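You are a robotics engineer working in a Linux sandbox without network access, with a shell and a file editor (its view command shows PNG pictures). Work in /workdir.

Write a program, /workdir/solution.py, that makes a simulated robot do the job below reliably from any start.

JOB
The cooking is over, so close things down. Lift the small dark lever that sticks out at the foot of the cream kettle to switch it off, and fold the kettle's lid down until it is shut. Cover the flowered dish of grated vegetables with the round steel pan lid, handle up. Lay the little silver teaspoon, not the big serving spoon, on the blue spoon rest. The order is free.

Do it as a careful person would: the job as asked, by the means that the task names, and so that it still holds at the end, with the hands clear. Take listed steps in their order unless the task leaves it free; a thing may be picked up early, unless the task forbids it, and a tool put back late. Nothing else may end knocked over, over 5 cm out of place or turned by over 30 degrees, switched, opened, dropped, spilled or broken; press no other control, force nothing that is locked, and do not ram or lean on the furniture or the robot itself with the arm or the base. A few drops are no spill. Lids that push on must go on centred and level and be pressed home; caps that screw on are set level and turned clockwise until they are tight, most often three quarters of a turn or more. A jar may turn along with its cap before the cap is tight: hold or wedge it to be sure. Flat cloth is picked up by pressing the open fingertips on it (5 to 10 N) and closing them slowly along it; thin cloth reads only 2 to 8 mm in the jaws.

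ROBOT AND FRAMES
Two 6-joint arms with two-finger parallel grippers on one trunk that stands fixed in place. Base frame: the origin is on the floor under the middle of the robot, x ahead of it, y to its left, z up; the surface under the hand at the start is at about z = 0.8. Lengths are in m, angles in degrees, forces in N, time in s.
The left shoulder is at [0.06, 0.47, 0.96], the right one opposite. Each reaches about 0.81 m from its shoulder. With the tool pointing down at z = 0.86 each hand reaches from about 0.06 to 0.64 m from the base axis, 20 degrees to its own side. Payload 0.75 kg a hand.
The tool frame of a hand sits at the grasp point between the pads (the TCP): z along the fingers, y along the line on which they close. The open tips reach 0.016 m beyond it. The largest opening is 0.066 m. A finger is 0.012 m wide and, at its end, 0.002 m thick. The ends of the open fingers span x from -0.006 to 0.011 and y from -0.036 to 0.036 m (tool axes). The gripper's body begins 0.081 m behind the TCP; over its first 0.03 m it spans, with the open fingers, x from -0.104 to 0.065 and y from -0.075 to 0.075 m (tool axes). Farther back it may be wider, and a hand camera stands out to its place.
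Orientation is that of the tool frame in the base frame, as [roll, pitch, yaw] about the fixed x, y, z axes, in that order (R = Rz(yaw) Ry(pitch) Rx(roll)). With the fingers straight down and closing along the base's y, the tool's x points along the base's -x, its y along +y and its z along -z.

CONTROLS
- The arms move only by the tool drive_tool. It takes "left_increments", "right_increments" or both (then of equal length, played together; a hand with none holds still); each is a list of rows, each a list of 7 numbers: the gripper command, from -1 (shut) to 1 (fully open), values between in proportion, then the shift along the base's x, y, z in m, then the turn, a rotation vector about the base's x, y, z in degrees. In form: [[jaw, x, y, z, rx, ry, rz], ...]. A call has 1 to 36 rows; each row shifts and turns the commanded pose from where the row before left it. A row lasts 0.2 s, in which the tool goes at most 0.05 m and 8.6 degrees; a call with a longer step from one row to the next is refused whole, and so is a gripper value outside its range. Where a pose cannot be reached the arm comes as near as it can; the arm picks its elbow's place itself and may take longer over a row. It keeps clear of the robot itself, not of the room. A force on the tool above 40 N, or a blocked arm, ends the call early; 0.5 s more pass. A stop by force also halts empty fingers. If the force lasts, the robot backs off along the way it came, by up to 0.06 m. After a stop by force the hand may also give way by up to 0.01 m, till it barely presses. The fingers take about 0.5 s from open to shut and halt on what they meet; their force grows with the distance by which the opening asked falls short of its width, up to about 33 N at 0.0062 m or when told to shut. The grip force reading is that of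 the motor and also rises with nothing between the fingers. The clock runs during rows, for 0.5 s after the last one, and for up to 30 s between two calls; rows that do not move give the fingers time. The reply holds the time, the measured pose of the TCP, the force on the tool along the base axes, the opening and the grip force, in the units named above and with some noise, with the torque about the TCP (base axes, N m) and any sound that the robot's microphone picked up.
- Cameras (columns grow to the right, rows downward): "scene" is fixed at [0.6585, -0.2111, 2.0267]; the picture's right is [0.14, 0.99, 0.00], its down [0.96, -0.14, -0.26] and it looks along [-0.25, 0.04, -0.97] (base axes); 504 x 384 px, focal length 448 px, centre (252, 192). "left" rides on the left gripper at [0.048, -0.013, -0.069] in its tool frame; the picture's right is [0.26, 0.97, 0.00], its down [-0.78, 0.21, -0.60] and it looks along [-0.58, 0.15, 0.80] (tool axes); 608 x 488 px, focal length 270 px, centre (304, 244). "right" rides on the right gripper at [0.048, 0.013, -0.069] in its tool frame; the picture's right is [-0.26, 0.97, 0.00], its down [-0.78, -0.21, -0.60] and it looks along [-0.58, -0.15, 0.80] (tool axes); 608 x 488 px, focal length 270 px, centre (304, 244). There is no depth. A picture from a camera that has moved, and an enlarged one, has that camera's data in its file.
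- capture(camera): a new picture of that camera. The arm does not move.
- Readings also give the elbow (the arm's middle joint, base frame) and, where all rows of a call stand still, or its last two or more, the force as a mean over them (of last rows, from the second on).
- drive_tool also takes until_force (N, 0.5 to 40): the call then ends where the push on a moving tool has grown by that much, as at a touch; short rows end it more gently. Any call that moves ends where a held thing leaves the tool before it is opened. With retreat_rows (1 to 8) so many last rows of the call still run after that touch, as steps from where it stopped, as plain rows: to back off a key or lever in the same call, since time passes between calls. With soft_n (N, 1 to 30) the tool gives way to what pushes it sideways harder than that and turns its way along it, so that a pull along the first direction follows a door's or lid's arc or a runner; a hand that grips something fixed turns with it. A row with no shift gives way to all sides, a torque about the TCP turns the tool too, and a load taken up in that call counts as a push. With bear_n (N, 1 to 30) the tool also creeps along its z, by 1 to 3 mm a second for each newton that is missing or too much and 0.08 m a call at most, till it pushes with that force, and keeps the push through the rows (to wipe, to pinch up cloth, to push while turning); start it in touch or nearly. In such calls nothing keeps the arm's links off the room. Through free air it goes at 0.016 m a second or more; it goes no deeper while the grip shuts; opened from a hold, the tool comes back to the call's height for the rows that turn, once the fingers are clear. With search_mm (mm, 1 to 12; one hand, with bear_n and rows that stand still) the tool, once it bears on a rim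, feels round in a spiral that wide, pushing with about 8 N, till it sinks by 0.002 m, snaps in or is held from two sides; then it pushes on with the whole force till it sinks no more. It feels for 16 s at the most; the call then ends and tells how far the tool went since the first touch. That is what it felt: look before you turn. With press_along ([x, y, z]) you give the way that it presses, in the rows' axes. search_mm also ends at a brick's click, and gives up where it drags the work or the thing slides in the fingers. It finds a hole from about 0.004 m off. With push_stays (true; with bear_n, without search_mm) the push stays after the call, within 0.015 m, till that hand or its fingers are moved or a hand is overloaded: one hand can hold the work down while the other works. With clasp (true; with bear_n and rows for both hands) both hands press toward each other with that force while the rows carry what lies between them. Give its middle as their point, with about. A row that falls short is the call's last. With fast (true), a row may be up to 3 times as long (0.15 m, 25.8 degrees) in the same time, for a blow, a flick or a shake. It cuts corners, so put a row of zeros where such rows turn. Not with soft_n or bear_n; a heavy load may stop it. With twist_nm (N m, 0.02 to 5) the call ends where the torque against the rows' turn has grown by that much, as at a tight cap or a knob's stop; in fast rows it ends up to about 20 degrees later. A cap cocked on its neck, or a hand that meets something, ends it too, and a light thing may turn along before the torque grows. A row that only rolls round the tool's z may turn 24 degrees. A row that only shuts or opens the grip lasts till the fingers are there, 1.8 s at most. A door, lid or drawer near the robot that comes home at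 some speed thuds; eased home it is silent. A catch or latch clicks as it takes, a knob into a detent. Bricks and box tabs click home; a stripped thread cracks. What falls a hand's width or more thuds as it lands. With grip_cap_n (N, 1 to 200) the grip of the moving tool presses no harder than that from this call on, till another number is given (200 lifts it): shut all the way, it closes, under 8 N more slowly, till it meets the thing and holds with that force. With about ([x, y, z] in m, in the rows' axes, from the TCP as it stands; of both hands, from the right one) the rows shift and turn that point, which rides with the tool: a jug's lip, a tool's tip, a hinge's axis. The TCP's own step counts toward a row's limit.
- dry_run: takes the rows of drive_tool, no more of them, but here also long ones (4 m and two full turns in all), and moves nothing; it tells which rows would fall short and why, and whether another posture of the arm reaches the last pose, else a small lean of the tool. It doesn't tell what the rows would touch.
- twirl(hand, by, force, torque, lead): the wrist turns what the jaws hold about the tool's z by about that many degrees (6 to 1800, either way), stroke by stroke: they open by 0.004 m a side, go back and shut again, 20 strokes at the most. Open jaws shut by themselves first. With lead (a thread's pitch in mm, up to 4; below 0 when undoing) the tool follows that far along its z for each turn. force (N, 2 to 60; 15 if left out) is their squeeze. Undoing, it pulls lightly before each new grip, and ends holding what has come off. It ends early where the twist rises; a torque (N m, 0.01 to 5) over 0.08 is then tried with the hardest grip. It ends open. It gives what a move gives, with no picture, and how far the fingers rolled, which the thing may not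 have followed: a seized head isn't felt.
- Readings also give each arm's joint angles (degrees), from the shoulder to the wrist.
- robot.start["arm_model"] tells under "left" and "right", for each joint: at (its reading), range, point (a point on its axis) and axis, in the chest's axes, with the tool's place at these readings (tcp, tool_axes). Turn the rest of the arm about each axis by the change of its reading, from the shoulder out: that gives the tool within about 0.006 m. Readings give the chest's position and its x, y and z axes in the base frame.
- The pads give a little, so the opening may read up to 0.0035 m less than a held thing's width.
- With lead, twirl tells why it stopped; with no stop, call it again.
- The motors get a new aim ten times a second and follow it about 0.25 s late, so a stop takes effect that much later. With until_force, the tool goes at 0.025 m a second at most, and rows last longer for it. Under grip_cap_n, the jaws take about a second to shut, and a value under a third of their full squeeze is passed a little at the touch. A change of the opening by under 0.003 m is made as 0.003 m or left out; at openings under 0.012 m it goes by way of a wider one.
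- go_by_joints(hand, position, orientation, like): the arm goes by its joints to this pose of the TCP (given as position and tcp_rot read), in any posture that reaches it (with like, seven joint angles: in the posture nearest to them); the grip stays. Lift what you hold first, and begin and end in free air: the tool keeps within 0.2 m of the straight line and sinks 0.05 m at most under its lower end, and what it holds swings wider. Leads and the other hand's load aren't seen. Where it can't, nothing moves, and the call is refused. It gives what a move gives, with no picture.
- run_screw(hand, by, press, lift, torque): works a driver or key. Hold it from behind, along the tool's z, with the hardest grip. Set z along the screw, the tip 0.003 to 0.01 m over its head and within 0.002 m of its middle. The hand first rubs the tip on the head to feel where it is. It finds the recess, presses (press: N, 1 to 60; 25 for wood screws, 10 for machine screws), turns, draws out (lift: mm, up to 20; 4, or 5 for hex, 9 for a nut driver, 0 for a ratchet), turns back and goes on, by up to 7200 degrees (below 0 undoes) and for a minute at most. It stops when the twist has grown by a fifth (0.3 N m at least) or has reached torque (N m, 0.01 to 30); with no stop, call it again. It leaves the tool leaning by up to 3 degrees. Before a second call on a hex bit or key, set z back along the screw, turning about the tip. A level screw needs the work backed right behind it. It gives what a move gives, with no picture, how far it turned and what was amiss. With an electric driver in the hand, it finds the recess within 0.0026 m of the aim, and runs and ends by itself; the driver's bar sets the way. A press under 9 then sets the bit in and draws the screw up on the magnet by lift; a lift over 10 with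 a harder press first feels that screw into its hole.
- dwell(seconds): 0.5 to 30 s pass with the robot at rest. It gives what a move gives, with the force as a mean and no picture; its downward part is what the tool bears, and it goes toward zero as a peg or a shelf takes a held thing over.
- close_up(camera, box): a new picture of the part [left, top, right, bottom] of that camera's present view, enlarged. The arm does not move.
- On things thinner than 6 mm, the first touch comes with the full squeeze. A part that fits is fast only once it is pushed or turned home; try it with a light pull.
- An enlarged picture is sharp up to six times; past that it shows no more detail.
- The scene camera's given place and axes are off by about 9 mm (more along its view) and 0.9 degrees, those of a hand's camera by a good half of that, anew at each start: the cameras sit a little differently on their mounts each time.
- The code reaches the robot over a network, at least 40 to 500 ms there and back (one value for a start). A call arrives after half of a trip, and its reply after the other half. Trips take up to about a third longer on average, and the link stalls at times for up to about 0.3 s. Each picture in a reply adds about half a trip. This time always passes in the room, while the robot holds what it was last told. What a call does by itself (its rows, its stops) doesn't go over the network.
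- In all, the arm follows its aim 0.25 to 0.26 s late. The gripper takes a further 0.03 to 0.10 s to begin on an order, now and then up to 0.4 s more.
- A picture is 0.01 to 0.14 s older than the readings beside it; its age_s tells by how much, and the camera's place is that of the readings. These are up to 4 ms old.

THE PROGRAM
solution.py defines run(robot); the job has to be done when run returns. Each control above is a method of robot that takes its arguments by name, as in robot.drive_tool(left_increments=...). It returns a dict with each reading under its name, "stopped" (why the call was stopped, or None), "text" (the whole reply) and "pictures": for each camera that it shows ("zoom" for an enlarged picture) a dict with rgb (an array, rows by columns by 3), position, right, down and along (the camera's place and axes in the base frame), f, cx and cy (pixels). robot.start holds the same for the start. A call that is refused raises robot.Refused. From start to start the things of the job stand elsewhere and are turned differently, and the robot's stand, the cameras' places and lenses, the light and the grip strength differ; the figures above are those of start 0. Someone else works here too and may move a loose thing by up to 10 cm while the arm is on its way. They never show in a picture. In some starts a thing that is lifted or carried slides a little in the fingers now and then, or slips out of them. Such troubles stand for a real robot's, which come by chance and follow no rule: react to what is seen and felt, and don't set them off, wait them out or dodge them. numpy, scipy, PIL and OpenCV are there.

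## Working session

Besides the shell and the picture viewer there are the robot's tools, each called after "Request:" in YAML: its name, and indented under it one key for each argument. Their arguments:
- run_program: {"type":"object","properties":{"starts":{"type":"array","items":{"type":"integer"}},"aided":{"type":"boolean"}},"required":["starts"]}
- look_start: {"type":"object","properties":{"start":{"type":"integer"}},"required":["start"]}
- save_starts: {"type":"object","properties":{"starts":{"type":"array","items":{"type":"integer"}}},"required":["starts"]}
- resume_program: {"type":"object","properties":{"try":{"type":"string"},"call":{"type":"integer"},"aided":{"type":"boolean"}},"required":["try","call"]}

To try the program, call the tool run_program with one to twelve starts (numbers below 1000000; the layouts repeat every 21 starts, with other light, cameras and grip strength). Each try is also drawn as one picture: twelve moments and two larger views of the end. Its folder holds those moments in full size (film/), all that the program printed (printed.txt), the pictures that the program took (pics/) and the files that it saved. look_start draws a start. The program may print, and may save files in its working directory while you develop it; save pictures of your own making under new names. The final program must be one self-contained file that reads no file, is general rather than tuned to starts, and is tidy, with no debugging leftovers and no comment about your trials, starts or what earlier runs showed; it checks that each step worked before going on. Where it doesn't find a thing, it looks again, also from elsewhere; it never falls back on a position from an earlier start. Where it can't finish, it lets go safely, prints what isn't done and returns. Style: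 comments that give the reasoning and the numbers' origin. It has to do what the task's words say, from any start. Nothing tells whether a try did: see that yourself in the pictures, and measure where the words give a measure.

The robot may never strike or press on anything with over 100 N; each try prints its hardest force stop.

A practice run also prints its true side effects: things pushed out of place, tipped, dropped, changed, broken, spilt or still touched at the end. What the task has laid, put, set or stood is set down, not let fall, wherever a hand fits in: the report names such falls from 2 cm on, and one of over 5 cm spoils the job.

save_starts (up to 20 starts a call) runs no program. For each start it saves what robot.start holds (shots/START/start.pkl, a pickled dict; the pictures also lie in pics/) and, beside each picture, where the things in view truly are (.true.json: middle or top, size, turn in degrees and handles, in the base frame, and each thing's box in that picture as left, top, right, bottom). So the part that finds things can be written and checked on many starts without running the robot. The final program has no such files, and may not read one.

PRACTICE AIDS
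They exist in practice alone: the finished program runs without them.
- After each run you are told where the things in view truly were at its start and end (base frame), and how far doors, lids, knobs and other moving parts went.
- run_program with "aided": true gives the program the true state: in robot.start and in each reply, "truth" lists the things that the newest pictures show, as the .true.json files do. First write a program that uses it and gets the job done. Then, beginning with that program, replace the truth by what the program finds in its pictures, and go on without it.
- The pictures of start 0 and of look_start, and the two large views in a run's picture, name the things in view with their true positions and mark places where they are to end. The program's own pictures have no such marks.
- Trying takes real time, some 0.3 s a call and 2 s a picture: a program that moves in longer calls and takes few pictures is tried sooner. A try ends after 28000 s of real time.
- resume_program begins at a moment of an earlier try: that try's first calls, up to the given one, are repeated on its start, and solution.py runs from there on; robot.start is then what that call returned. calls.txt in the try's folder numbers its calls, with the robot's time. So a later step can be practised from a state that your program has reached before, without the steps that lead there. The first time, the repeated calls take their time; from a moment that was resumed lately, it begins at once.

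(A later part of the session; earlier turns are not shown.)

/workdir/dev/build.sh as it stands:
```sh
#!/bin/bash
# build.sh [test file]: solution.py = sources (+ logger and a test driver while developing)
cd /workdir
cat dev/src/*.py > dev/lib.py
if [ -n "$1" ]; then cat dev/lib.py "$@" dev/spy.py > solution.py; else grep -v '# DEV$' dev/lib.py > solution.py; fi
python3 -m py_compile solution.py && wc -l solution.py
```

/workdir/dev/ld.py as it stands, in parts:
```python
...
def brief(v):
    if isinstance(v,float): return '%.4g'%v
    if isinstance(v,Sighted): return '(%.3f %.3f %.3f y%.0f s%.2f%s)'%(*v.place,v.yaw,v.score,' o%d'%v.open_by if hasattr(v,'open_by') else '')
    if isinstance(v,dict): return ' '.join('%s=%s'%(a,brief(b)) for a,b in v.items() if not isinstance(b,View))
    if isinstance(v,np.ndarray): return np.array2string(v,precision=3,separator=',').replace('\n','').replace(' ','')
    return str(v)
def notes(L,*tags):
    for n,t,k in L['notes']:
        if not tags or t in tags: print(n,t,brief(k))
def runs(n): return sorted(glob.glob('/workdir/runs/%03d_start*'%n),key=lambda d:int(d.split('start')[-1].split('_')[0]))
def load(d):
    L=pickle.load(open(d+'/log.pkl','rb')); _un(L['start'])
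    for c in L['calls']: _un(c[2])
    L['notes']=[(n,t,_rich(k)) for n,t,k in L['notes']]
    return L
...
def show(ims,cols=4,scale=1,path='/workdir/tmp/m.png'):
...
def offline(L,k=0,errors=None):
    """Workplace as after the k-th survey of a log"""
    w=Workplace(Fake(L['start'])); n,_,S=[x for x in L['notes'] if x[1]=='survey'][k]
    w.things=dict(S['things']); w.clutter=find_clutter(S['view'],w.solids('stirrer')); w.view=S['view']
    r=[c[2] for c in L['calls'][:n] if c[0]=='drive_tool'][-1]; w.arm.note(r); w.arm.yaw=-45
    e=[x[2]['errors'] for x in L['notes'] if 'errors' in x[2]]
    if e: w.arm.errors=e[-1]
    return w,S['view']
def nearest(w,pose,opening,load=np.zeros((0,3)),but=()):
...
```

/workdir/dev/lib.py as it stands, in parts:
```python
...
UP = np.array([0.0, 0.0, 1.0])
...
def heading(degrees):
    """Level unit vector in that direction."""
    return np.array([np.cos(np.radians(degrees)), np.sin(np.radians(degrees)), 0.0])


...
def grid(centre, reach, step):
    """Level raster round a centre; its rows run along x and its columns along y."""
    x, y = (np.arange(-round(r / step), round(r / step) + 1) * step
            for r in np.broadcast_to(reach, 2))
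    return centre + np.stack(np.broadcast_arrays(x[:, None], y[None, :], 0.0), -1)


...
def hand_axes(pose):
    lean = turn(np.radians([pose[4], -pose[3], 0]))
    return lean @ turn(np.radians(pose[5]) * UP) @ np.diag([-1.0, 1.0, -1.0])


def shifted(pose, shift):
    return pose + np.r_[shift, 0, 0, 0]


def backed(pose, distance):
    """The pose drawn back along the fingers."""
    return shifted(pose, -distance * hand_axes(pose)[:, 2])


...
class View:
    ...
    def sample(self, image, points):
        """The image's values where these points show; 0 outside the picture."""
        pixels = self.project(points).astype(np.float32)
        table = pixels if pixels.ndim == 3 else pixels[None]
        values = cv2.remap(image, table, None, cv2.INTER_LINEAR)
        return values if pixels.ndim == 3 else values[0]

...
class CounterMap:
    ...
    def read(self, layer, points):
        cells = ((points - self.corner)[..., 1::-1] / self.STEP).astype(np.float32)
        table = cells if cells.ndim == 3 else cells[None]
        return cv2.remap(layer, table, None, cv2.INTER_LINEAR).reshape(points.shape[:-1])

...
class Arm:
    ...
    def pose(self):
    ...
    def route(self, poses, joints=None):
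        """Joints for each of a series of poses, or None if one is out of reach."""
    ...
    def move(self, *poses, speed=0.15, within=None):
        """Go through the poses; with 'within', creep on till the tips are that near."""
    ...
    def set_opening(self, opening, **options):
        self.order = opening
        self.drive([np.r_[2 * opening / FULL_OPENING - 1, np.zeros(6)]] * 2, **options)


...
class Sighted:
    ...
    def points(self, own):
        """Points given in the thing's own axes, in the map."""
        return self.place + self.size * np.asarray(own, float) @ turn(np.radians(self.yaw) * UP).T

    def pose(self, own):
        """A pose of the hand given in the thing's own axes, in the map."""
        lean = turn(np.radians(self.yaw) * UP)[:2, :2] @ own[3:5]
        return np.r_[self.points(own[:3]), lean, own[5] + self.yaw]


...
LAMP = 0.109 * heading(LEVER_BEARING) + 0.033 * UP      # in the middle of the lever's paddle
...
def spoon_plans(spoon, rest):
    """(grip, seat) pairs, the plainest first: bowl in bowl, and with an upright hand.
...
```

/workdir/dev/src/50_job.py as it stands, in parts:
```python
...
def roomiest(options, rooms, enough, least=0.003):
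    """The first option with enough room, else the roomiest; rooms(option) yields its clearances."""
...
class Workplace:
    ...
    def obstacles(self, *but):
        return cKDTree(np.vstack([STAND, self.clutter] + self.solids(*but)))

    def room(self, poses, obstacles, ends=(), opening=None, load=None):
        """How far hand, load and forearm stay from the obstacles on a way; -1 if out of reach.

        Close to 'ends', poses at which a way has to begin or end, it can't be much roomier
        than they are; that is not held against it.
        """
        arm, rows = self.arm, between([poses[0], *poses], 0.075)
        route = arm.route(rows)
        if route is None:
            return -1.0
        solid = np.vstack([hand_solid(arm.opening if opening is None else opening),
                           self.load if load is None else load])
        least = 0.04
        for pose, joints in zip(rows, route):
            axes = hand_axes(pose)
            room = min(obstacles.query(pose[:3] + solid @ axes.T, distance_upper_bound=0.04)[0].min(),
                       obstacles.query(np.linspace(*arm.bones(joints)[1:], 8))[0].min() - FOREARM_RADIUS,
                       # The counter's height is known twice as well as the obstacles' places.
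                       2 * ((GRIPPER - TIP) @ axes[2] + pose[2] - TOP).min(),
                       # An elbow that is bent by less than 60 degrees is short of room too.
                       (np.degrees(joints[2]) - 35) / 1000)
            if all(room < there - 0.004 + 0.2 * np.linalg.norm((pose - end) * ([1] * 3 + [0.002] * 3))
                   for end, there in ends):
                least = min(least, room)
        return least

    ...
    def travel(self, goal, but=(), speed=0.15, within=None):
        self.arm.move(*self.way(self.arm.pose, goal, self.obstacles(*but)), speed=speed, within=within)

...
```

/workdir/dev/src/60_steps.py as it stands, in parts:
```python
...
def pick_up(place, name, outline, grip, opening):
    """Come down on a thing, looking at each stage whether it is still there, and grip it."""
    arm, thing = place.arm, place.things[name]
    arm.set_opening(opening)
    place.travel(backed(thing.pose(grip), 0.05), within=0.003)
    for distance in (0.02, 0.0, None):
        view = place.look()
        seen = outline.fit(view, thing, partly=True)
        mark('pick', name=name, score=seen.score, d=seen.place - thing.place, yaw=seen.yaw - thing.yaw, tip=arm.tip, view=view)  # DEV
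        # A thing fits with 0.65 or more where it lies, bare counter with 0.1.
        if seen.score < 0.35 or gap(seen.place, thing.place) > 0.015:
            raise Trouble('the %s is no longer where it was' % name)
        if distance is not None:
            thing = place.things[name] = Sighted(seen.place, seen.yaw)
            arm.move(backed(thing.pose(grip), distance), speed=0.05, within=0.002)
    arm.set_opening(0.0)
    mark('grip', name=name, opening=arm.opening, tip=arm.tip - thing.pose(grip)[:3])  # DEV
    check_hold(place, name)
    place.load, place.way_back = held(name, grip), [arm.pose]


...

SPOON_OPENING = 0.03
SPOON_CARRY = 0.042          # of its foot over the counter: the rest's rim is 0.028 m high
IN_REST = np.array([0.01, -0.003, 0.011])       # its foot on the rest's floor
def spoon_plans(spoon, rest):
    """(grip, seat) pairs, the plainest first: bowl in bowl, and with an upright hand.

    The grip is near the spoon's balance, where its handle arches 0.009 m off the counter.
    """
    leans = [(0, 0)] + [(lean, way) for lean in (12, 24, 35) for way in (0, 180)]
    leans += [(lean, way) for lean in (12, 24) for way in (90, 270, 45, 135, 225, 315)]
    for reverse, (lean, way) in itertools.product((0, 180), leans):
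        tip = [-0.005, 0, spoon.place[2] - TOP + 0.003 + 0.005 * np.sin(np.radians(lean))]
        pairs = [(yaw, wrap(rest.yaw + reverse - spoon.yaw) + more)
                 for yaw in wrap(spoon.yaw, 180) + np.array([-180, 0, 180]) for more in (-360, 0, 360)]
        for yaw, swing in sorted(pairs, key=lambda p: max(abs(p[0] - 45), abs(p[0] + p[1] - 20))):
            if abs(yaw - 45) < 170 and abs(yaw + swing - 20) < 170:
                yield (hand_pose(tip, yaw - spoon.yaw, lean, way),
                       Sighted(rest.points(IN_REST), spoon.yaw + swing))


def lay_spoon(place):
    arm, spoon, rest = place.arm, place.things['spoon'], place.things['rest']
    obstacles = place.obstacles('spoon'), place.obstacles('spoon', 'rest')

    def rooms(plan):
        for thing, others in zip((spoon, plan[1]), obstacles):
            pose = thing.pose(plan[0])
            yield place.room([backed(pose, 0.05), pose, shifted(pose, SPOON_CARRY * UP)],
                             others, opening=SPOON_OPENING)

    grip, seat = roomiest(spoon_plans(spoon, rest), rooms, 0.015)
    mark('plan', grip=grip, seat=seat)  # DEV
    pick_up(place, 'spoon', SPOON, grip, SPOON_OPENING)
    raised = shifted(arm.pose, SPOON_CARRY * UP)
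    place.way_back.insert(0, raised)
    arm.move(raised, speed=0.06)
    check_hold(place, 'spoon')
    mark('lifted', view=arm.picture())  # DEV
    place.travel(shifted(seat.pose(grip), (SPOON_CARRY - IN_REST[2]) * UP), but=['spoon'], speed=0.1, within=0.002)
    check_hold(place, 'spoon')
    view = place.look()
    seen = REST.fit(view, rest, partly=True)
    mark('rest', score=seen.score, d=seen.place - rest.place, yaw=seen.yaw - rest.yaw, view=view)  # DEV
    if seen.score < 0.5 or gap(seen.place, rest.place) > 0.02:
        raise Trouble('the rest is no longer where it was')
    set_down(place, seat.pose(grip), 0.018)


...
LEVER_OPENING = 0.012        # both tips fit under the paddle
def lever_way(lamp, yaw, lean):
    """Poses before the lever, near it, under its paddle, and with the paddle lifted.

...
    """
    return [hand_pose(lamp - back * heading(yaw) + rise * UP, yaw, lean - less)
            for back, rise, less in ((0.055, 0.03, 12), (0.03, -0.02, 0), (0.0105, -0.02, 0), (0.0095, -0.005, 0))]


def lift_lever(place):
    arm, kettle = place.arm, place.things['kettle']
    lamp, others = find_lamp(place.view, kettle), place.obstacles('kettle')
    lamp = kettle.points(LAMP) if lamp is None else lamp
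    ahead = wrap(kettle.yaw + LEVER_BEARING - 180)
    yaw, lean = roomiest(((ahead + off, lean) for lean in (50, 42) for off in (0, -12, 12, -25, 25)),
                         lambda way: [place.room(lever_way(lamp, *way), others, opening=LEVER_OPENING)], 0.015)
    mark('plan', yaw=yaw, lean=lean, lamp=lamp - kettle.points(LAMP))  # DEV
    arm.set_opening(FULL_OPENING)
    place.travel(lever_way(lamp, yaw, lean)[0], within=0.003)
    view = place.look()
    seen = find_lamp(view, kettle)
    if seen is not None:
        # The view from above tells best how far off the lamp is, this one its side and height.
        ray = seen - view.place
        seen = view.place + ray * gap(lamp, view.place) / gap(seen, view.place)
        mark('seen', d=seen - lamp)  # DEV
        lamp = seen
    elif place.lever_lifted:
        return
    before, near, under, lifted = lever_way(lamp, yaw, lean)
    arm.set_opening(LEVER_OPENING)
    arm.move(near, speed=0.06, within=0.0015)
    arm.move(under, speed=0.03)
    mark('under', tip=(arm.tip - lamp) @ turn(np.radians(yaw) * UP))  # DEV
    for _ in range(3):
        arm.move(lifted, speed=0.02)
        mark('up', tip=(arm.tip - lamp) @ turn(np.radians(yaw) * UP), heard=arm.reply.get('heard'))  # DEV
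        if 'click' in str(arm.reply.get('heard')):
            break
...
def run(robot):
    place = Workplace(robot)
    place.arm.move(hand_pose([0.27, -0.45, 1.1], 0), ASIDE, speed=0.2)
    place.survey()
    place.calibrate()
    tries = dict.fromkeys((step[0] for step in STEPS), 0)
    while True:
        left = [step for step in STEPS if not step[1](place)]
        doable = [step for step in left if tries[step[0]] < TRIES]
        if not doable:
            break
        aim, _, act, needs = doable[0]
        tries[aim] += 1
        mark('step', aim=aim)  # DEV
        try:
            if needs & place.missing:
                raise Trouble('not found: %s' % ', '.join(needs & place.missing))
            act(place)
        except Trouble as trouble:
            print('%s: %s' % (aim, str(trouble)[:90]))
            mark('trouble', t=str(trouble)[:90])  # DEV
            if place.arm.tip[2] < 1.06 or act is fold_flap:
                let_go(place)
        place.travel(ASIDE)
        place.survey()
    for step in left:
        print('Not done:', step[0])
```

Request:
run_program:
  starts: [0,5,7,11,18,19]
  aided: true

```text
start 0: the program ran to its end; ended at 216 s after 136 calls; force stops 0; side effects: none; picture: runs/012_start0/film.png
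truly, at the start (base frame, m): kettle switch middle [0.344, -0.025, 0.829], turned to 14.0 degrees (shut 0.0, open 14.0); kettle lid middle [0.441, -0.023, 1.072], turned to 81.7 degrees (shut 0.0, open 82.0); steel pan lid middle [0.66, -0.182, 0.817], turned -90.0 degrees; flowered bowl middle [0.46, -0.2, 0.825], turned -90.0 degrees; teaspoon middle [0.281, -0.203, 0.807], turned -123.0 degrees; spoon rest middle [0.349, -0.418, 0.814], turned -77.0 degrees; place mat middle [0.362, 0.555, 0.803], turned -90.0 degrees; kettle middle [0.44, -0.002, 0.914], turned -90.0 degrees
truly, at the end (base frame, m): kettle switch middle [0.351, -0.02, 0.838], turned to 0.0 degrees (shut 0.0, open 14.0); kettle lid middle [0.449, 0.031, 1.015], turned to -0.0 degrees (shut 0.0, open 82.0); steel pan lid middle [0.46, -0.2, 0.862], turned -87.0 degrees; flowered bowl middle [0.46, -0.2, 0.825], turned -90.0 degrees; teaspoon middle [0.357, -0.189, 0.807], turned -110.0 degrees; spoon rest middle [0.349, -0.418, 0.814], turned -77.0 degrees; place mat middle [0.362, 0.555, 0.803], turned -90.0 degrees
truly, parts that move: kettle switch turns from 0 (shut) to 14 (open) degrees: 14 at the start, 0 to 14 on the way, 0 at the end; kettle lid turns from 0 (shut) to 82 (open) degrees: 81.7 at the start, -0 to 81.9 on the way, -0 at the end; small plate knob turns from 0 (shut) to -250 (open) degrees: -0 at the start, -0 to -0 on the way, -0 at the end; large plate knob turns from 0 (shut) to -250 (open) degrees: -0 at the start, -0 to -0 on the way, -0 at the end
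the teaspoon on the rest: the spoon is no longer where it was
the teaspoon on the rest: the hand finds no room
the teaspoon on the rest: the hand finds no room
the teaspoon on the rest: the hand finds no room
the teaspoon on the rest: the hand finds no room
the teaspoon on the rest: the hand finds no room
Not done: the teaspoon on the rest
calls 136 pics 85 cpu 84

start 5: the program ran to its end; ended at 324 s after 181 calls; force stops 0; side effects: none; picture: runs/012_start5/film.png
truly, at the start (base frame, m): kettle switch middle [0.344, 0.025, 0.829], turned to 14.0 degrees (shut 0.0, open 14.0); kettle lid middle [0.441, 0.027, 1.072], turned to 81.7 degrees (shut 0.0, open 82.0); steel pan lid middle [0.66, -0.132, 0.817], turned -90.0 degrees; flowered bowl middle [0.46, -0.15, 0.825], turned -90.0 degrees; teaspoon middle [0.247, -0.137, 0.807], turned -82.0 degrees; spoon rest middle [0.33, -0.399, 0.814], turned 122.0 degrees; place mat middle [0.362, 0.605, 0.803], turned -90.0 degrees; kettle middle [0.44, 0.048, 0.914], turned -90.0 degrees
truly, at the end (base frame, m): kettle switch middle [0.343, 0.024, 0.838], turned to -0.0 degrees (shut 0.0, open 14.0); kettle lid middle [0.441, 0.076, 1.015], turned to -0.0 degrees (shut 0.0, open 82.0); steel pan lid middle [0.461, -0.15, 0.862], turned -86.0 degrees; flowered bowl middle [0.46, -0.15, 0.825], turned -90.0 degrees; teaspoon middle [0.328, -0.384, 0.818], turned 122.0 degrees; spoon rest middle [0.33, -0.399, 0.814], turned 122.0 degrees; place mat middle [0.362, 0.605, 0.803], turned -90.0 degrees
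truly, parts that move: kettle switch turns from 0 (shut) to 14 (open) degrees: 14 at the start, -0 to 14 on the way, -0 at the end; kettle lid turns from 0 (shut) to 82 (open) degrees: 81.7 at the start, -0 to 81.7 on the way, -0 at the end; small plate knob turns from 0 (shut) to -250 (open) degrees: -0 at the start, -0 to -0 on the way, -0 at the end; large plate knob turns from 0 (shut) to -250 (open) degrees: -0 at the start, -0 to -0 on the way, -0 at the end
the kettle switched off: the arm stopped: out of reach
the kettle switched off: the arm stopped: out of reach
the kettle switched off: the arm stopped: out of reach
the kettle switched off: the arm stopped: out of reach
the kettle switched off: the arm stopped: out of reach
the kettle switched off: the arm stopped: out of reach
Not done: the kettle switched off
calls 181 pics 94 cpu 79

start 7: the program ran to its end; ended at 175 s after 108 calls; force stops 0; side effects: none; picture: runs/012_start7/film.png
truly, at the start (base frame, m): kettle switch middle [0.344, 0.025, 0.829], turned to 14.0 degrees (shut 0.0, open 14.0); kettle lid middle [0.441, 0.027, 1.072], turned to 81.7 degrees (shut 0.0, open 82.0); steel pan lid middle [0.66, -0.132, 0.817], turned -90.0 degrees; flowered bowl middle [0.46, -0.15, 0.825], turned -90.0 degrees; teaspoon middle [0.322, -0.102, 0.807], turned 69.0 degrees; spoon rest middle [0.352, -0.365, 0.814], turned 51.0 degrees; kettle middle [0.44, 0.048, 0.914], turned -90.0 degrees; place mat middle [0.362, 0.605, 0.803], turned -90.0 degrees
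truly, at the end (base frame, m): kettle switch middle [0.354, 0.028, 0.838], turned to 0.0 degrees (shut 0.0, open 14.0); kettle lid middle [0.451, 0.08, 1.015], turned to -0.0 degrees (shut 0.0, open 82.0); steel pan lid middle [0.459, -0.152, 0.862], turned -88.0 degrees; flowered bowl middle [0.46, -0.15, 0.825], turned -90.0 degrees; teaspoon middle [0.361, -0.364, 0.817], turned 51.0 degrees; spoon rest middle [0.352, -0.365, 0.814], turned 51.0 degrees; place mat middle [0.362, 0.605, 0.803], turned -90.0 degrees
truly, parts that move: kettle switch turns from 0 (shut) to 14 (open) degrees: 14 at the start, -0 to 14 on the way, 0 at the end; kettle lid turns from 0 (shut) to 82 (open) degrees: 81.7 at the start, -0 to 81.9 on the way, -0 at the end; small plate knob turns from 0 (shut) to -250 (open) degrees: -0 at the start, -0 to -0 on the way, -0 at the end; large plate knob turns from 0 (shut) to -250 (open) degrees: -0 at the start, -0 to -0 on the way, -0 at the end
calls 108 pics 57 cpu 49

start 11: the program ran to its end; ended at 228 s after 128 calls; force stops 0; side effects: none; picture: runs/012_start11/film.png
truly, at the start (base frame, m): kettle switch middle [0.394, -0.025, 0.829], turned to 14.0 degrees (shut 0.0, open 14.0); kettle lid middle [0.491, -0.023, 1.072], turned to 81.7 degrees (shut 0.0, open 82.0); steel pan lid middle [0.71, -0.182, 0.817], turned -90.0 degrees; flowered bowl middle [0.51, -0.2, 0.825], turned -90.0 degrees; teaspoon middle [0.331, -0.186, 0.807], turned 152.0 degrees; spoon rest middle [0.334, -0.374, 0.814], turned -95.0 degrees; place mat middle [0.412, 0.555, 0.803], turned -90.0 degrees; kettle middle [0.49, -0.001, 0.914], turned -90.0 degrees
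truly, at the end (base frame, m): kettle switch middle [0.401, -0.023, 0.838], turned to 0.0 degrees (shut 0.0, open 14.0); kettle lid middle [0.498, 0.029, 1.015], turned to -0.0 degrees (shut 0.0, open 82.0); steel pan lid middle [0.51, -0.2, 0.862], turned -85.0 degrees; flowered bowl middle [0.51, -0.2, 0.825], turned -90.0 degrees; teaspoon middle [0.327, -0.378, 0.817], turned -96.0 degrees; spoon rest middle [0.334, -0.374, 0.814], turned -95.0 degrees; place mat middle [0.412, 0.555, 0.803], turned -90.0 degrees
truly, parts that move: kettle switch turns from 0 (shut) to 14 (open) degrees: 14 at the start, -0 to 14 on the way, 0 at the end; kettle lid turns from 0 (shut) to 82 (open) degrees: 81.7 at the start, -0 to 81.8 on the way, -0 at the end; small plate knob turns from 0 (shut) to -250 (open) degrees: -0 at the start, -0 to -0 on the way, -0 at the end
the teaspoon on the rest: the spoon is no longer where it was
calls 128 pics 63 cpu 52

start 18: the program ran to its end; ended at 197 s after 126 calls; force stops 0; side effects: none; picture: runs/012_start18/film.png
truly, at the start (base frame, m): kettle switch middle [0.344, -0.025, 0.829], turned to 14.0 degrees (shut 0.0, open 14.0); kettle lid middle [0.441, -0.023, 1.072], turned to 81.7 degrees (shut 0.0, open 82.0); steel pan lid middle [0.66, -0.182, 0.817], turned -90.0 degrees; flowered bowl middle [0.46, -0.2, 0.825], turned -90.0 degrees; teaspoon middle [0.297, -0.15, 0.807], turned 54.0 degrees; spoon rest middle [0.282, -0.382, 0.814], turned 101.0 degrees; place mat middle [0.362, 0.555, 0.803], turned -90.0 degrees; kettle middle [0.44, -0.002, 0.914], turned -90.0 degrees
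truly, at the end (base frame, m): kettle switch middle [0.349, -0.017, 0.838], turned to 0.0 degrees (shut 0.0, open 14.0); kettle lid middle [0.448, 0.031, 1.015], turned to -0.0 degrees (shut 0.0, open 82.0); steel pan lid middle [0.458, -0.2, 0.862], turned -86.0 degrees; flowered bowl middle [0.46, -0.2, 0.825], turned -90.0 degrees; teaspoon middle [0.287, -0.371, 0.817], turned 101.0 degrees; spoon rest middle [0.282, -0.382, 0.814], turned 101.0 degrees; place mat middle [0.362, 0.555, 0.803], turned -90.0 degrees
truly, parts that move: kettle switch turns from 0 (shut) to 14 (open) degrees: 14 at the start, 0 to 14 on the way, 0 at the end; kettle lid turns from 0 (shut) to 82 (open) degrees: 81.7 at the start, -0 to 81.9 on the way, -0 at the end; small plate knob turns from 0 (shut) to -250 (open) degrees: -0 at the start, -0 to -0 on the way, -0 at the end; large plate knob turns from 0 (shut) to -250 (open) degrees: -0 at the start, -0 to -0 on the way, -0 at the end
calls 126 pics 72 cpu 51

start 19: the program ran to its end; ended at 182 s after 118 calls; force stops 0; side effects: none; picture: runs/012_start19/film.png
truly, at the start (base frame, m): kettle switch middle [0.344, 0.025, 0.829], turned to 14.0 degrees (shut 0.0, open 14.0); kettle lid middle [0.441, 0.027, 1.072], turned to 81.7 degrees (shut 0.0, open 82.0); steel pan lid middle [0.66, -0.132, 0.817], turned -90.0 degrees; flowered bowl middle [0.458, -0.166, 0.825], turned 178.0 degrees; teaspoon middle [0.295, -0.074, 0.807], turned 100.0 degrees; spoon rest middle [0.366, -0.416, 0.814], turned 174.0 degrees; place mat middle [0.362, 0.605, 0.803], turned -90.0 degrees; kettle middle [0.44, 0.048, 0.914], turned -90.0 degrees
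truly, at the end (base frame, m): kettle switch middle [0.355, 0.028, 0.838], turned to 0.0 degrees (shut 0.0, open 14.0); kettle lid middle [0.452, 0.081, 1.015], turned to -0.0 degrees (shut 0.0, open 82.0); steel pan lid middle [0.457, -0.166, 0.862], turned -87.0 degrees; flowered bowl middle [0.458, -0.166, 0.825], turned 178.0 degrees; teaspoon middle [0.357, -0.409, 0.817], turned 173.0 degrees; spoon rest middle [0.366, -0.416, 0.814], turned 174.0 degrees; place mat middle [0.362, 0.605, 0.803], turned -90.0 degrees
truly, parts that move: kettle switch turns from 0 (shut) to 14 (open) degrees: 14 at the start, -0 to 14 on the way, 0 at the end; kettle lid turns from 0 (shut) to 82 (open) degrees: 81.7 at the start, -0 to 81.9 on the way, -0 at the end; small plate knob turns from 0 (shut) to -250 (open) degrees: -0 at the start, -0 to -0 on the way, -0 at the end; large plate knob turns from 0 (shut) to -250 (open) degrees: -0 at the start, -0 to -0 on the way, -0 at the end
calls 118 pics 57 cpu 48
```

```bash
cd /workdir && cat > tmp/v.py <<'E'
import sys; sys.path.insert(0,'/workdir/dev')
from ld import *
np.set_printoptions(legacy='1.25')
L=load(runs(12)[1])
for i,(n,k,r) in enumerate(L['calls']):
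    if 'out of reach' in r.get('text',''): print(i,len(k['right_increments']),r['right_joint angles'],r['right_position'],[l for l in r['text'].split('\n') if 'reach' in l]); break
print(L['start']['arm_model']['right']['range'])
for d in runs(12):
    L=load(d); print(d); notes(L,'seen','under','up','pressed')
    a=[n for n,t,k in L['notes'] if t=='seen']
    if not a: continue
    for i in range(a[0],a[0]+8):
        n,k,r=L['calls'][i]; T={t['name']:t for t in r.get('truth') or []}
        if 'kettle switch' in T: print('   ',i,T['kettle switch']['now'],T['kettle switch']['pivot'],end='')
    print()
L=load(runs(12)[0]); w,v=offline(L,1); sp=w.things['spoon']; print(brief(w.things))
seen=set()
for g,s in spoon_plans(sp,w.things['rest']):
    if tuple(g) in seen: continue
    seen.add(tuple(g)); print(g[3:].round(),{a:b[0] for a,b in nearest(w,sp.pose(g),.03,but=['spoon'])[0].items()},end='; ')
show([v.sample(v.rgb,grid(sp.place,.17,.0007))])
E
python3 tmp/v.py | cut -c1-3000
```

```text
49 6 [60.5, 22.4, 0.0, 112.4, -53.1, 4.4, 58.3] [0.3252, -0.0256, 0.8569] ["right hand out of reach, approached as far as the arm can: row 3 (row 3: the arm can't take that pose from this posture; short by 0.01 m and 3.0 degrees)"]
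[[-175.0, 175.0], [-104.0, 70.0], [0.0, 0.0], [2.0, 178.0], [-175.0, 175.0], [-105.0, 126.0], [-175.0, 175.0]]
/workdir/runs/012_start0
73 seen d=[0.,-0.,-0.001]
77 under tip=[-0.012,0.001,-0.022]
78 up tip=[-0.01,0.001,-0.009] heard=click
93 pressed tip=[-0.001,0.,0.003] heard=click
    73 14.0 [0.377, -0.006, 0.838]    74 14.0 [0.377, -0.006, 0.838]    75 14.0 [0.377, -0.006, 0.838]    76 14.0 [0.381, -0.003, 0.838]    77 0.1 [0.385, -0.001, 0.838]    78 0.0 [0.385, -0.001, 0.838]    79 0.0 [0.385, -0.001, 0.838]    80 0.0 [0.385, -0.001, 0.838]
/workdir/runs/012_start5
48 seen d=[-0.,0.,-0.001]
63 seen d=[-0.,0.,-0.001]
78 seen d=[-0.,0.,-0.001]
93 seen d=[-0.001,0.001,-0.001]
108 seen d=[-0.001,0.,-0.001]
124 seen d=[-0.001,0.001,-0.001]
139 pressed tip=[-0.005,-0.001,0.002] heard=click
    48 14.0 [0.377, 0.044, 0.838]    49 14.0 [0.377, 0.044, 0.838]    50 14.0 [0.377, 0.044, 0.838]    51 14.0 [0.377, 0.044, 0.838]    52 14.0 [0.377, 0.044, 0.838]    53 14.0 [0.377, 0.044, 0.838]    54 14.0 [0.377, 0.044, 0.838]    55 14.0 [0.377, 0.044, 0.838]
/workdir/runs/012_start7
47 seen d=[0.,-0.001,-0.002]
51 under tip=[-0.013,0.004,-0.022]
52 up tip=[-0.012,0.001,-0.012] heard=None
53 up tip=[-0.009,-0.001,-0.008] heard=click
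68 pressed tip=[-0.002,-0.001,0.003] heard=click
    47 14.0 [0.377, 0.044, 0.838]    48 14.0 [0.377, 0.044, 0.838]    49 14.0 [0.377, 0.044, 0.838]    50 14.0 [0.381, 0.048, 0.838]    51 3.5 [0.384, 0.048, 0.838]    52 -0.0 [0.387, 0.048, 0.838]    53 0.0 [0.388, 0.047, 0.838]    54 0.0 [0.388, 0.047, 0.838]
/workdir/runs/012_start11
63 seen d=[0.,-0.,-0.001]
67 under tip=[-0.014,0.002,-0.021]
68 up tip=[-0.011,0.001,-0.015] heard=None
69 up tip=[-0.009,-0.001,-0.008] heard=click
86 pressed tip=[-0.001,-0.001,0.001] heard=click
    63 14.0 [0.427, -0.006, 0.838]    64 14.0 [0.427, -0.006, 0.838]    65 14.0 [0.427, -0.006, 0.838]    66 14.0 [0.428, -0.005, 0.838]    67 6.9 [0.432, -0.003, 0.838]    68 -0.0 [0.435, -0.003, 0.838]    69 0.0 [0.435, -0.003, 0.838]    70 0.0 [0.435, -0.003, 0.838]
/workdir/runs/012_start18
52 seen d=[-0.001,0.001,-0.002]
56 under tip=[-0.014,0.001,-0.022]
57 up tip=[-0.01,0.002,-0.009] heard=click
75 pressed tip=[-0.,-0.002,-0.] heard=click
    52 14.0 [0.377, -0.006, 0.838]    53 14.0 [0.377, -0.006, 0.838]    54 14.0 [0.377, -0.006, 0.838]    55 14.0 [0.38, -0.003, 0.838]    56 0.4 [0.384, 0.0, 0.838]    57 0.0 [0.384, 0.001, 0.838]    58 0.0 [0.384, 0.001, 0.838]    59 0.0 [0.384, 0.001, 0.838]
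/workdir/runs/012_start19
50 seen d=[0.,-0.,-0.]
54 under tip=[-0.013,0.004,-0.022]
55 up tip=[-0.013,0.003,-0.015] heard=None
56 up tip=[-0.009,-0.002,-0.008] heard=click
71 pressed tip=[0.,-0.002,0.003] heard=click
    50 14.0 [0.377, 0.044, 0.838]    51 14.0 [0.377, 0.044, 0.838]    52 14.0 [0.377, 0.044, 0.838]    53 14.0 [0.38, 0.048, 0.838]    54 6.6 [0.382, 0.048, 0.838]    55 -0.0 [0.388, 0.048, 0.838]    56 0.0 [0.389, 0.048, 0.838]    57 0.0 [0.389, 0.048, 0.838]
spoon=(0.356 -0.179 0.800 y250 s0.68) rest=(0.349 -0.411 0.800 y283 s0.83) dish=(0.460 -0.190 0.800 y0 s0.98) lid=(0.662 -0.172 0.800 y43 s0.59) kettle=(0.439 0.043 0.800 y91 s0.83 o82) stirrer=(0.623 -0.094 0.800 y63 s0.81)
[   0.    0. -180.] {'dish': 0, 'kettle': 9}; [   0.    0. -360.] {'dish': 1}; [  12.    0. -180.] {'dish': 1, 'kettle': 8}; [  12.    0. -360.] {'dish': 1, 'kettle': 19}; [ -12.    0. -180.] {'dish': 2, 'kettle': 23}; [ -12.    0. -360.] {'dish': 2}; [  24.    0. -180.] {'dish': 1, 'kettle': 2}; [  24.    0. -360.] {'dish': 1, 'kettle': 4}; [ -24.    0. -180.] {'dish': 1}; [ -24.    0. -360.] {'rest': 36, 'dish': 2}; [  35.    0. -180.] {'dish': 1, 'kettle': 1}; [  35.    0. -360.] {'dish': 1, 'kettle': 1}; [ -35.    0. -180.] {'dish': 2}; [ -35.    0. -360.] {'rest': 10, 'dish': 1}; [   0.   12. -180.] {'dish': 1, 'kettle': 30}; [   0.   12. -360.] {'dish': 1}; [  -0.  -12. -180.] {'dish': 2, 'kettle': 2}; [  -0.  -12. -360.] {'dish': 2}; [   8.    8. -180.] {'dish': 1, 'kettle': 22}; [   8.    8. -360.] {'dish': 1, 'kettle': 35}; [  -8.    8. -180.] {'dish': 3, 'kettle': 30}; [  -8.    8. -360.] {'dish': 2}; [  -8.   -8. -180.] {'dish': 1, 'kettle': 10}; [  -8.   -8. -360.] {'dish': 1}; [   8.   -8. -180.] {'dish': 1, 'kettle': 1}; [   8.   -8. -360.] {'dish': 1, 'kettle': 24};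 [   0.   24. -180.] {'dish': 2}; [   0.   24. -360.] {'dish': 2}; [  -0.  -24. -180.] {'dish': 1, 'kettle': 2}; [  -0.  -24. -360.] {'dish': 1}; [  17.   17. -180.] {'dish': 1, 'kettle': 17}; [  17.   17. -360.] {'dish': 2, 'kettle': 35}; [ -17.   17. -180.] {'dish': 2}; [ -17.   17. -360.] {'dish': 1}; [ -17.  -17. -180.] {'dish': 1, 'kettle': 26}; [ -17.  -17. -360.] {'dish': 2}; [  17.  -17. -180.] {'dish': 2, 'kettle': 2}; [  17.  -17. -360.] {'dish': 1, 'kettle': 8}; 
```

View /workdir/tmp/m.png

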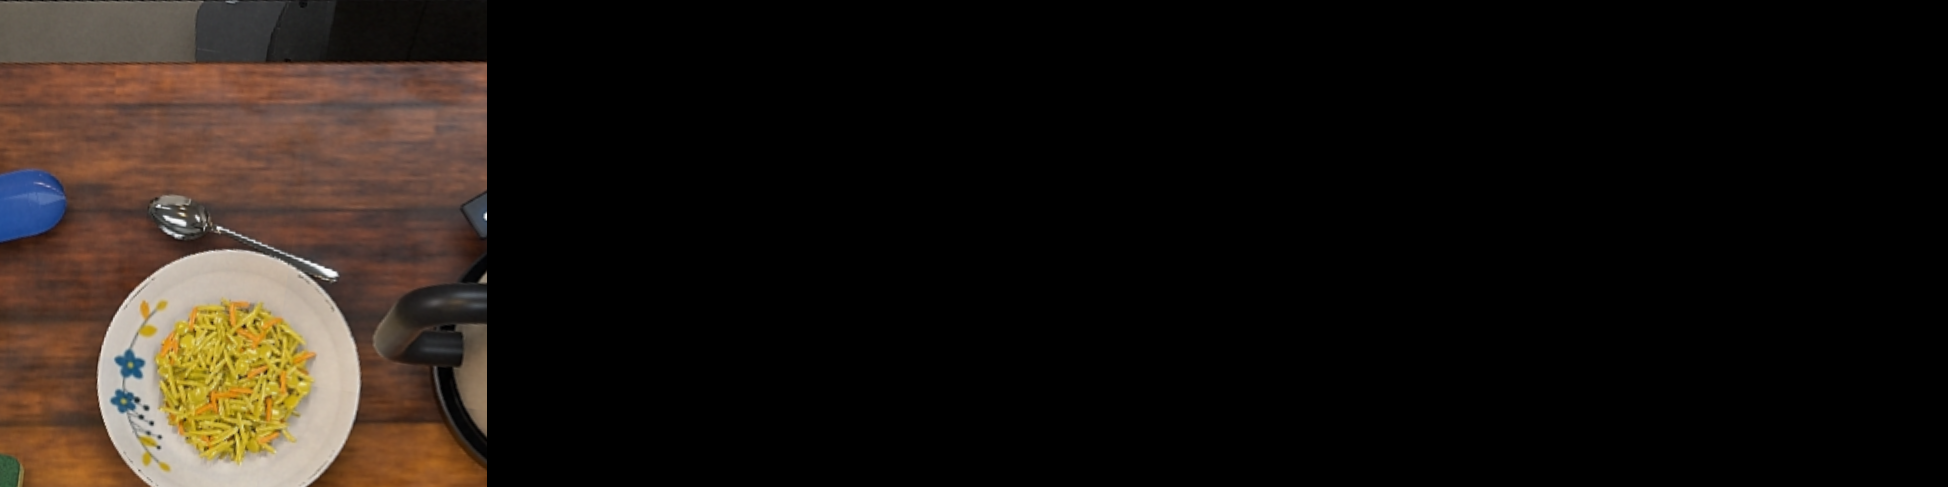

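```bash
cd /workdir && python3 - <<'E'
p='/workdir/dev/src/50_job.py'; s=open(p).read()
s=s.replace('''                       # An elbow that is bent by less than 60 degrees is short of room too.
                       (np.degrees(joints[2]) - 35) / 1000)''','''                       # A straight elbow or wrist can't follow, which counts as a lack of room.
                       (np.degrees(joints[2]) - 35) / 1000, (np.degrees(joints[4]) - 5) / 700)''')
open(p,'w').write(s)
p='/workdir/dev/src/60_steps.py'; s=open(p).read()
s=s.replace('''    arm.set_opening(opening)
    place.travel(backed(thing.pose(grip), 0.05), within=0.003)
''','''    arm.set_opening(max(opening, 0.03))
    place.travel(backed(thing.pose(grip), 0.05), within=0.003)
''')
s=s.replace('''            arm.move(backed(thing.pose(grip), distance), speed=0.05, within=0.002)
''','''            if arm.order != opening:
                arm.set_opening(opening)
            # Creeping is for free air; the last stretch is short enough to come out right.
            arm.move(backed(thing.pose(grip), distance), speed=0.04, within=0.0015 if distance else 0.003)
''')
s=s.replace("SPOON_OPENING = 0.03\n","SPOON_OPENING = 0.02\n")
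i=s.index("    The grip is near the spoon's balance"); j=s.index("        pairs = [(yaw")
s=s[:i]+'''    The grip is at the spoon's balance, where its handle arches 0.01 m off the counter.  The
    hand leans along the spoon, or if need be across it, to keep clear of what stands near.
    """
    leans = [(0, 0)] + [(lean, way) for lean in (12, 24, 35) for way in (0, 180)]
    leans += [(lean, way) for lean in (12, 24, 33, 42) for way in (90, 270, 45, 135, 225, 315)]
    for reverse, (lean, way) in itertools.product((0, 180), leans):
        tip = [0.003, 0, 0.004 + 0.006 * np.sin(np.radians(lean))]
'''+s[j:]
s=s.replace('''        for thing, others in zip((spoon, plan[1]), obstacles):
            pose = thing.pose(plan[0])
            yield place.room([backed(pose, 0.05), pose, shifted(pose, SPOON_CARRY * UP)],
                             others, opening=SPOON_OPENING)

    grip, seat = roomiest(spoon_plans(spoon, rest), rooms, 0.015)
''','''        for thing, others in zip((spoon, plan[1]), obstacles):
            pose = thing.pose(plan[0])
            yield place.room([backed(pose, 0.05), pose], others, opening=SPOON_OPENING)

    grip, seat = roomiest(spoon_plans(spoon, rest), rooms, 0.01)
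''')
s=s.replace("    raised = shifted(arm.pose, SPOON_CARRY * UP)\n","    raised = backed(arm.pose, -SPOON_CARRY / hand_axes(grip)[2, 2])\n")
s=s.replace('''    The paddle ends 0.0145 m before the lamp and rises by 0.013 m.  The tips go only
    0.004 m under it: any deeper, the fingers' sloping backs would push the kettle.''','''    The paddle ends 0.0145 m before the lamp and rises by 0.013 m.  Only the upper corners of
    the tips go under it: any deeper, the fingers' sloping backs would push the kettle.''')
s=s.replace("(0.03, -0.02, 0), (0.0105, -0.02, 0), (0.0095, -0.005, 0))","(0.032, -0.02, 0), (0.014, -0.02, 0), (0.0135, -0.006, 0))")
s=s.replace("for off in (0, -12, 12, -25, 25))","for off in (0, -12, 12, -25, 25))")
s=s.replace("opening=LEVER_OPENING)], 0.015)","opening=LEVER_OPENING)], 0.018)")
s=s.replace("    before, near, under, lifted = lever_way(lamp, yaw, lean)\n","""    # If the paddle slid off the tips before, they go 0.002 m deeper each time.
    before, near, under, lifted = lever_way(lamp + 0.002 * place.attempt * heading(yaw), yaw, lean)
""")
s=s.replace("        tries[aim] += 1\n","        place.attempt = tries[aim]\n        tries[aim] += 1\n")
open(p,'w').write(s)
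E
dev/build.sh dev/t_0.py
cat > tmp/v.py <<'E'
import sys; sys.path.insert(0,'/workdir/dev')
from ld import *
lib.mark=lambda t,**k:print('  ',t,brief(k),end='')
class Stop(Exception): pass
def stop(*a,**k): raise Stop
def tr(d,k,*F):
    L=load(d); w,v=offline(L,k); w.arm.set_opening=lambda *a:None; w.arm.move=stop; w.attempt=0
    print(d)
    for f in F:
        t=time.time()
        try: f(w)
        except Stop: print(' %.1fs'%(time.time()-t))
    return w
tr(runs(12)[0],1,lay_spoon); tr(runs(12)[3],1,lay_spoon)
for d in runs(12):
    w=tr(d,0,lift_lever); K=w.things['kettle']
w=tr(runs(12)[1],0)
K=w.things['kettle']
for lean in (50,42):
  for off in (0,-12,12,-25,25): print(lean,off,[np.degrees(w.arm.route([p])[0])[4].round() for p in lever_way(K.points(LAMP),30+off,lean)],round(w.room(lever_way(K.points(LAMP),30+off,lean),w.obstacles('kettle'),opening=.012),3))
E
python3 tmp/v.py | sed 's/np.float64//g'
```

```text
1621 solution.py
/workdir/runs/012_start0
   room room=0.01   plan grip=[0.003,0.,0.008,0.,42.,-180.] seat=(0.349 -0.422 0.811 y103 s0.00)   room room=0.025 2.5s
/workdir/runs/012_start11
   room room=0.01   plan grip=[0.003,0.,0.004,0.,0.,-180.] seat=(0.339 -0.379 0.811 y265 s0.00)   room room=0.025 0.2s
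/workdir/runs/012_start0
   lamp dot=145.74158   room room=0.018   plan yaw=30.86 lean=50 lamp=[0.,0.,-0.]   room room=0.025 0.2s
/workdir/runs/012_start5
   lamp dot=155.9877   room room=0.01614   plan yaw=43.8 lean=42 lamp=[-0.,0.002,-0.]   room room=0.025 0.4s
/workdir/runs/012_start7
   lamp dot=127.23375   room room=0.018   plan yaw=41.85 lean=50 lamp=[-0.,-0.001,-0.]   room room=0.025 0.2s
/workdir/runs/012_start11
   lamp dot=105.490295   room room=0.018   plan yaw=30.21 lean=50 lamp=[0.002,-0.001,-0.]   room room=0.025 0.2s
/workdir/runs/012_start18
   lamp dot=126.577576   room room=0.018   plan yaw=31.6 lean=42 lamp=[0.001,0.002,-0.]   room room=0.025 0.4s
/workdir/runs/012_start19
   lamp dot=103.12576   room room=0.01787   plan yaw=6.198 lean=42 lamp=[0.,-0.002,-0.]   room room=0.025 0.3s
/workdir/runs/012_start5
50 0 [(35.0), (32.0), (31.0), (31.0)] 0.005
50 -12 [(46.0), (43.0), (43.0), (43.0)] 0.003
50 12 [(24.0), (22.0), (21.0), (20.0)] 0.008
50 -25 [(59.0), (56.0), (55.0), (56.0)] 0.003
50 25 [(15.0), (15.0), (12.0), (11.0)] 0.001
42 0 [(40.0), (30.0), (29.0), (30.0)] 0.012
42 -12 [(49.0), (41.0), (41.0), (42.0)] 0.008
42 12 [(32.0), (18.0), (18.0), (19.0)] 0.018
42 -25 [(60.0), (54.0), (53.0), (54.0)] 0.009
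42 25 [(27.0), (5.0), (6.0), (8.0)] 0.0
```

```bash
cd /workdir; ls; ls dev dev/src; wc -l dev/src/*.py; cat dev/build.sh; cat dev/t_0.py
```

```text
__pycache__
dev
pics
runs
shots
solution.py
start0
tmp
dev:
build.sh
e1.py
e2.py
e3.py
e4.py
explib.py
k0.py
ld.py
lib.py
mont.py
spy.py
src
t_0.py
t_1.py
t_data.py
t_k.py
v0.py

dev/src:
00_head.py
10_geom.py
20_map.py
25_scene.py
30_arm.py
40_find.py
42_solid.py
45_kettle.py
50_job.py
60_steps.py
   29 dev/src/00_head.py
  136 dev/src/10_geom.py
  130 dev/src/20_map.py
   32 dev/src/25_scene.py
  281 dev/src/30_arm.py
  307 dev/src/40_find.py
   61 dev/src/42_solid.py
   81 dev/src/45_kettle.py
  207 dev/src/50_job.py
  325 dev/src/60_steps.py
 1589 total
#!/bin/bash
# build.sh [test file]: solution.py = sources (+ logger and a test driver while developing)
cd /workdir
cat dev/src/*.py > dev/lib.py
if [ -n "$1" ]; then cat dev/lib.py "$@" dev/spy.py > solution.py; else grep -v '# DEV$' dev/lib.py > solution.py; fi
python3 -m py_compile solution.py && wc -l solution.py
```

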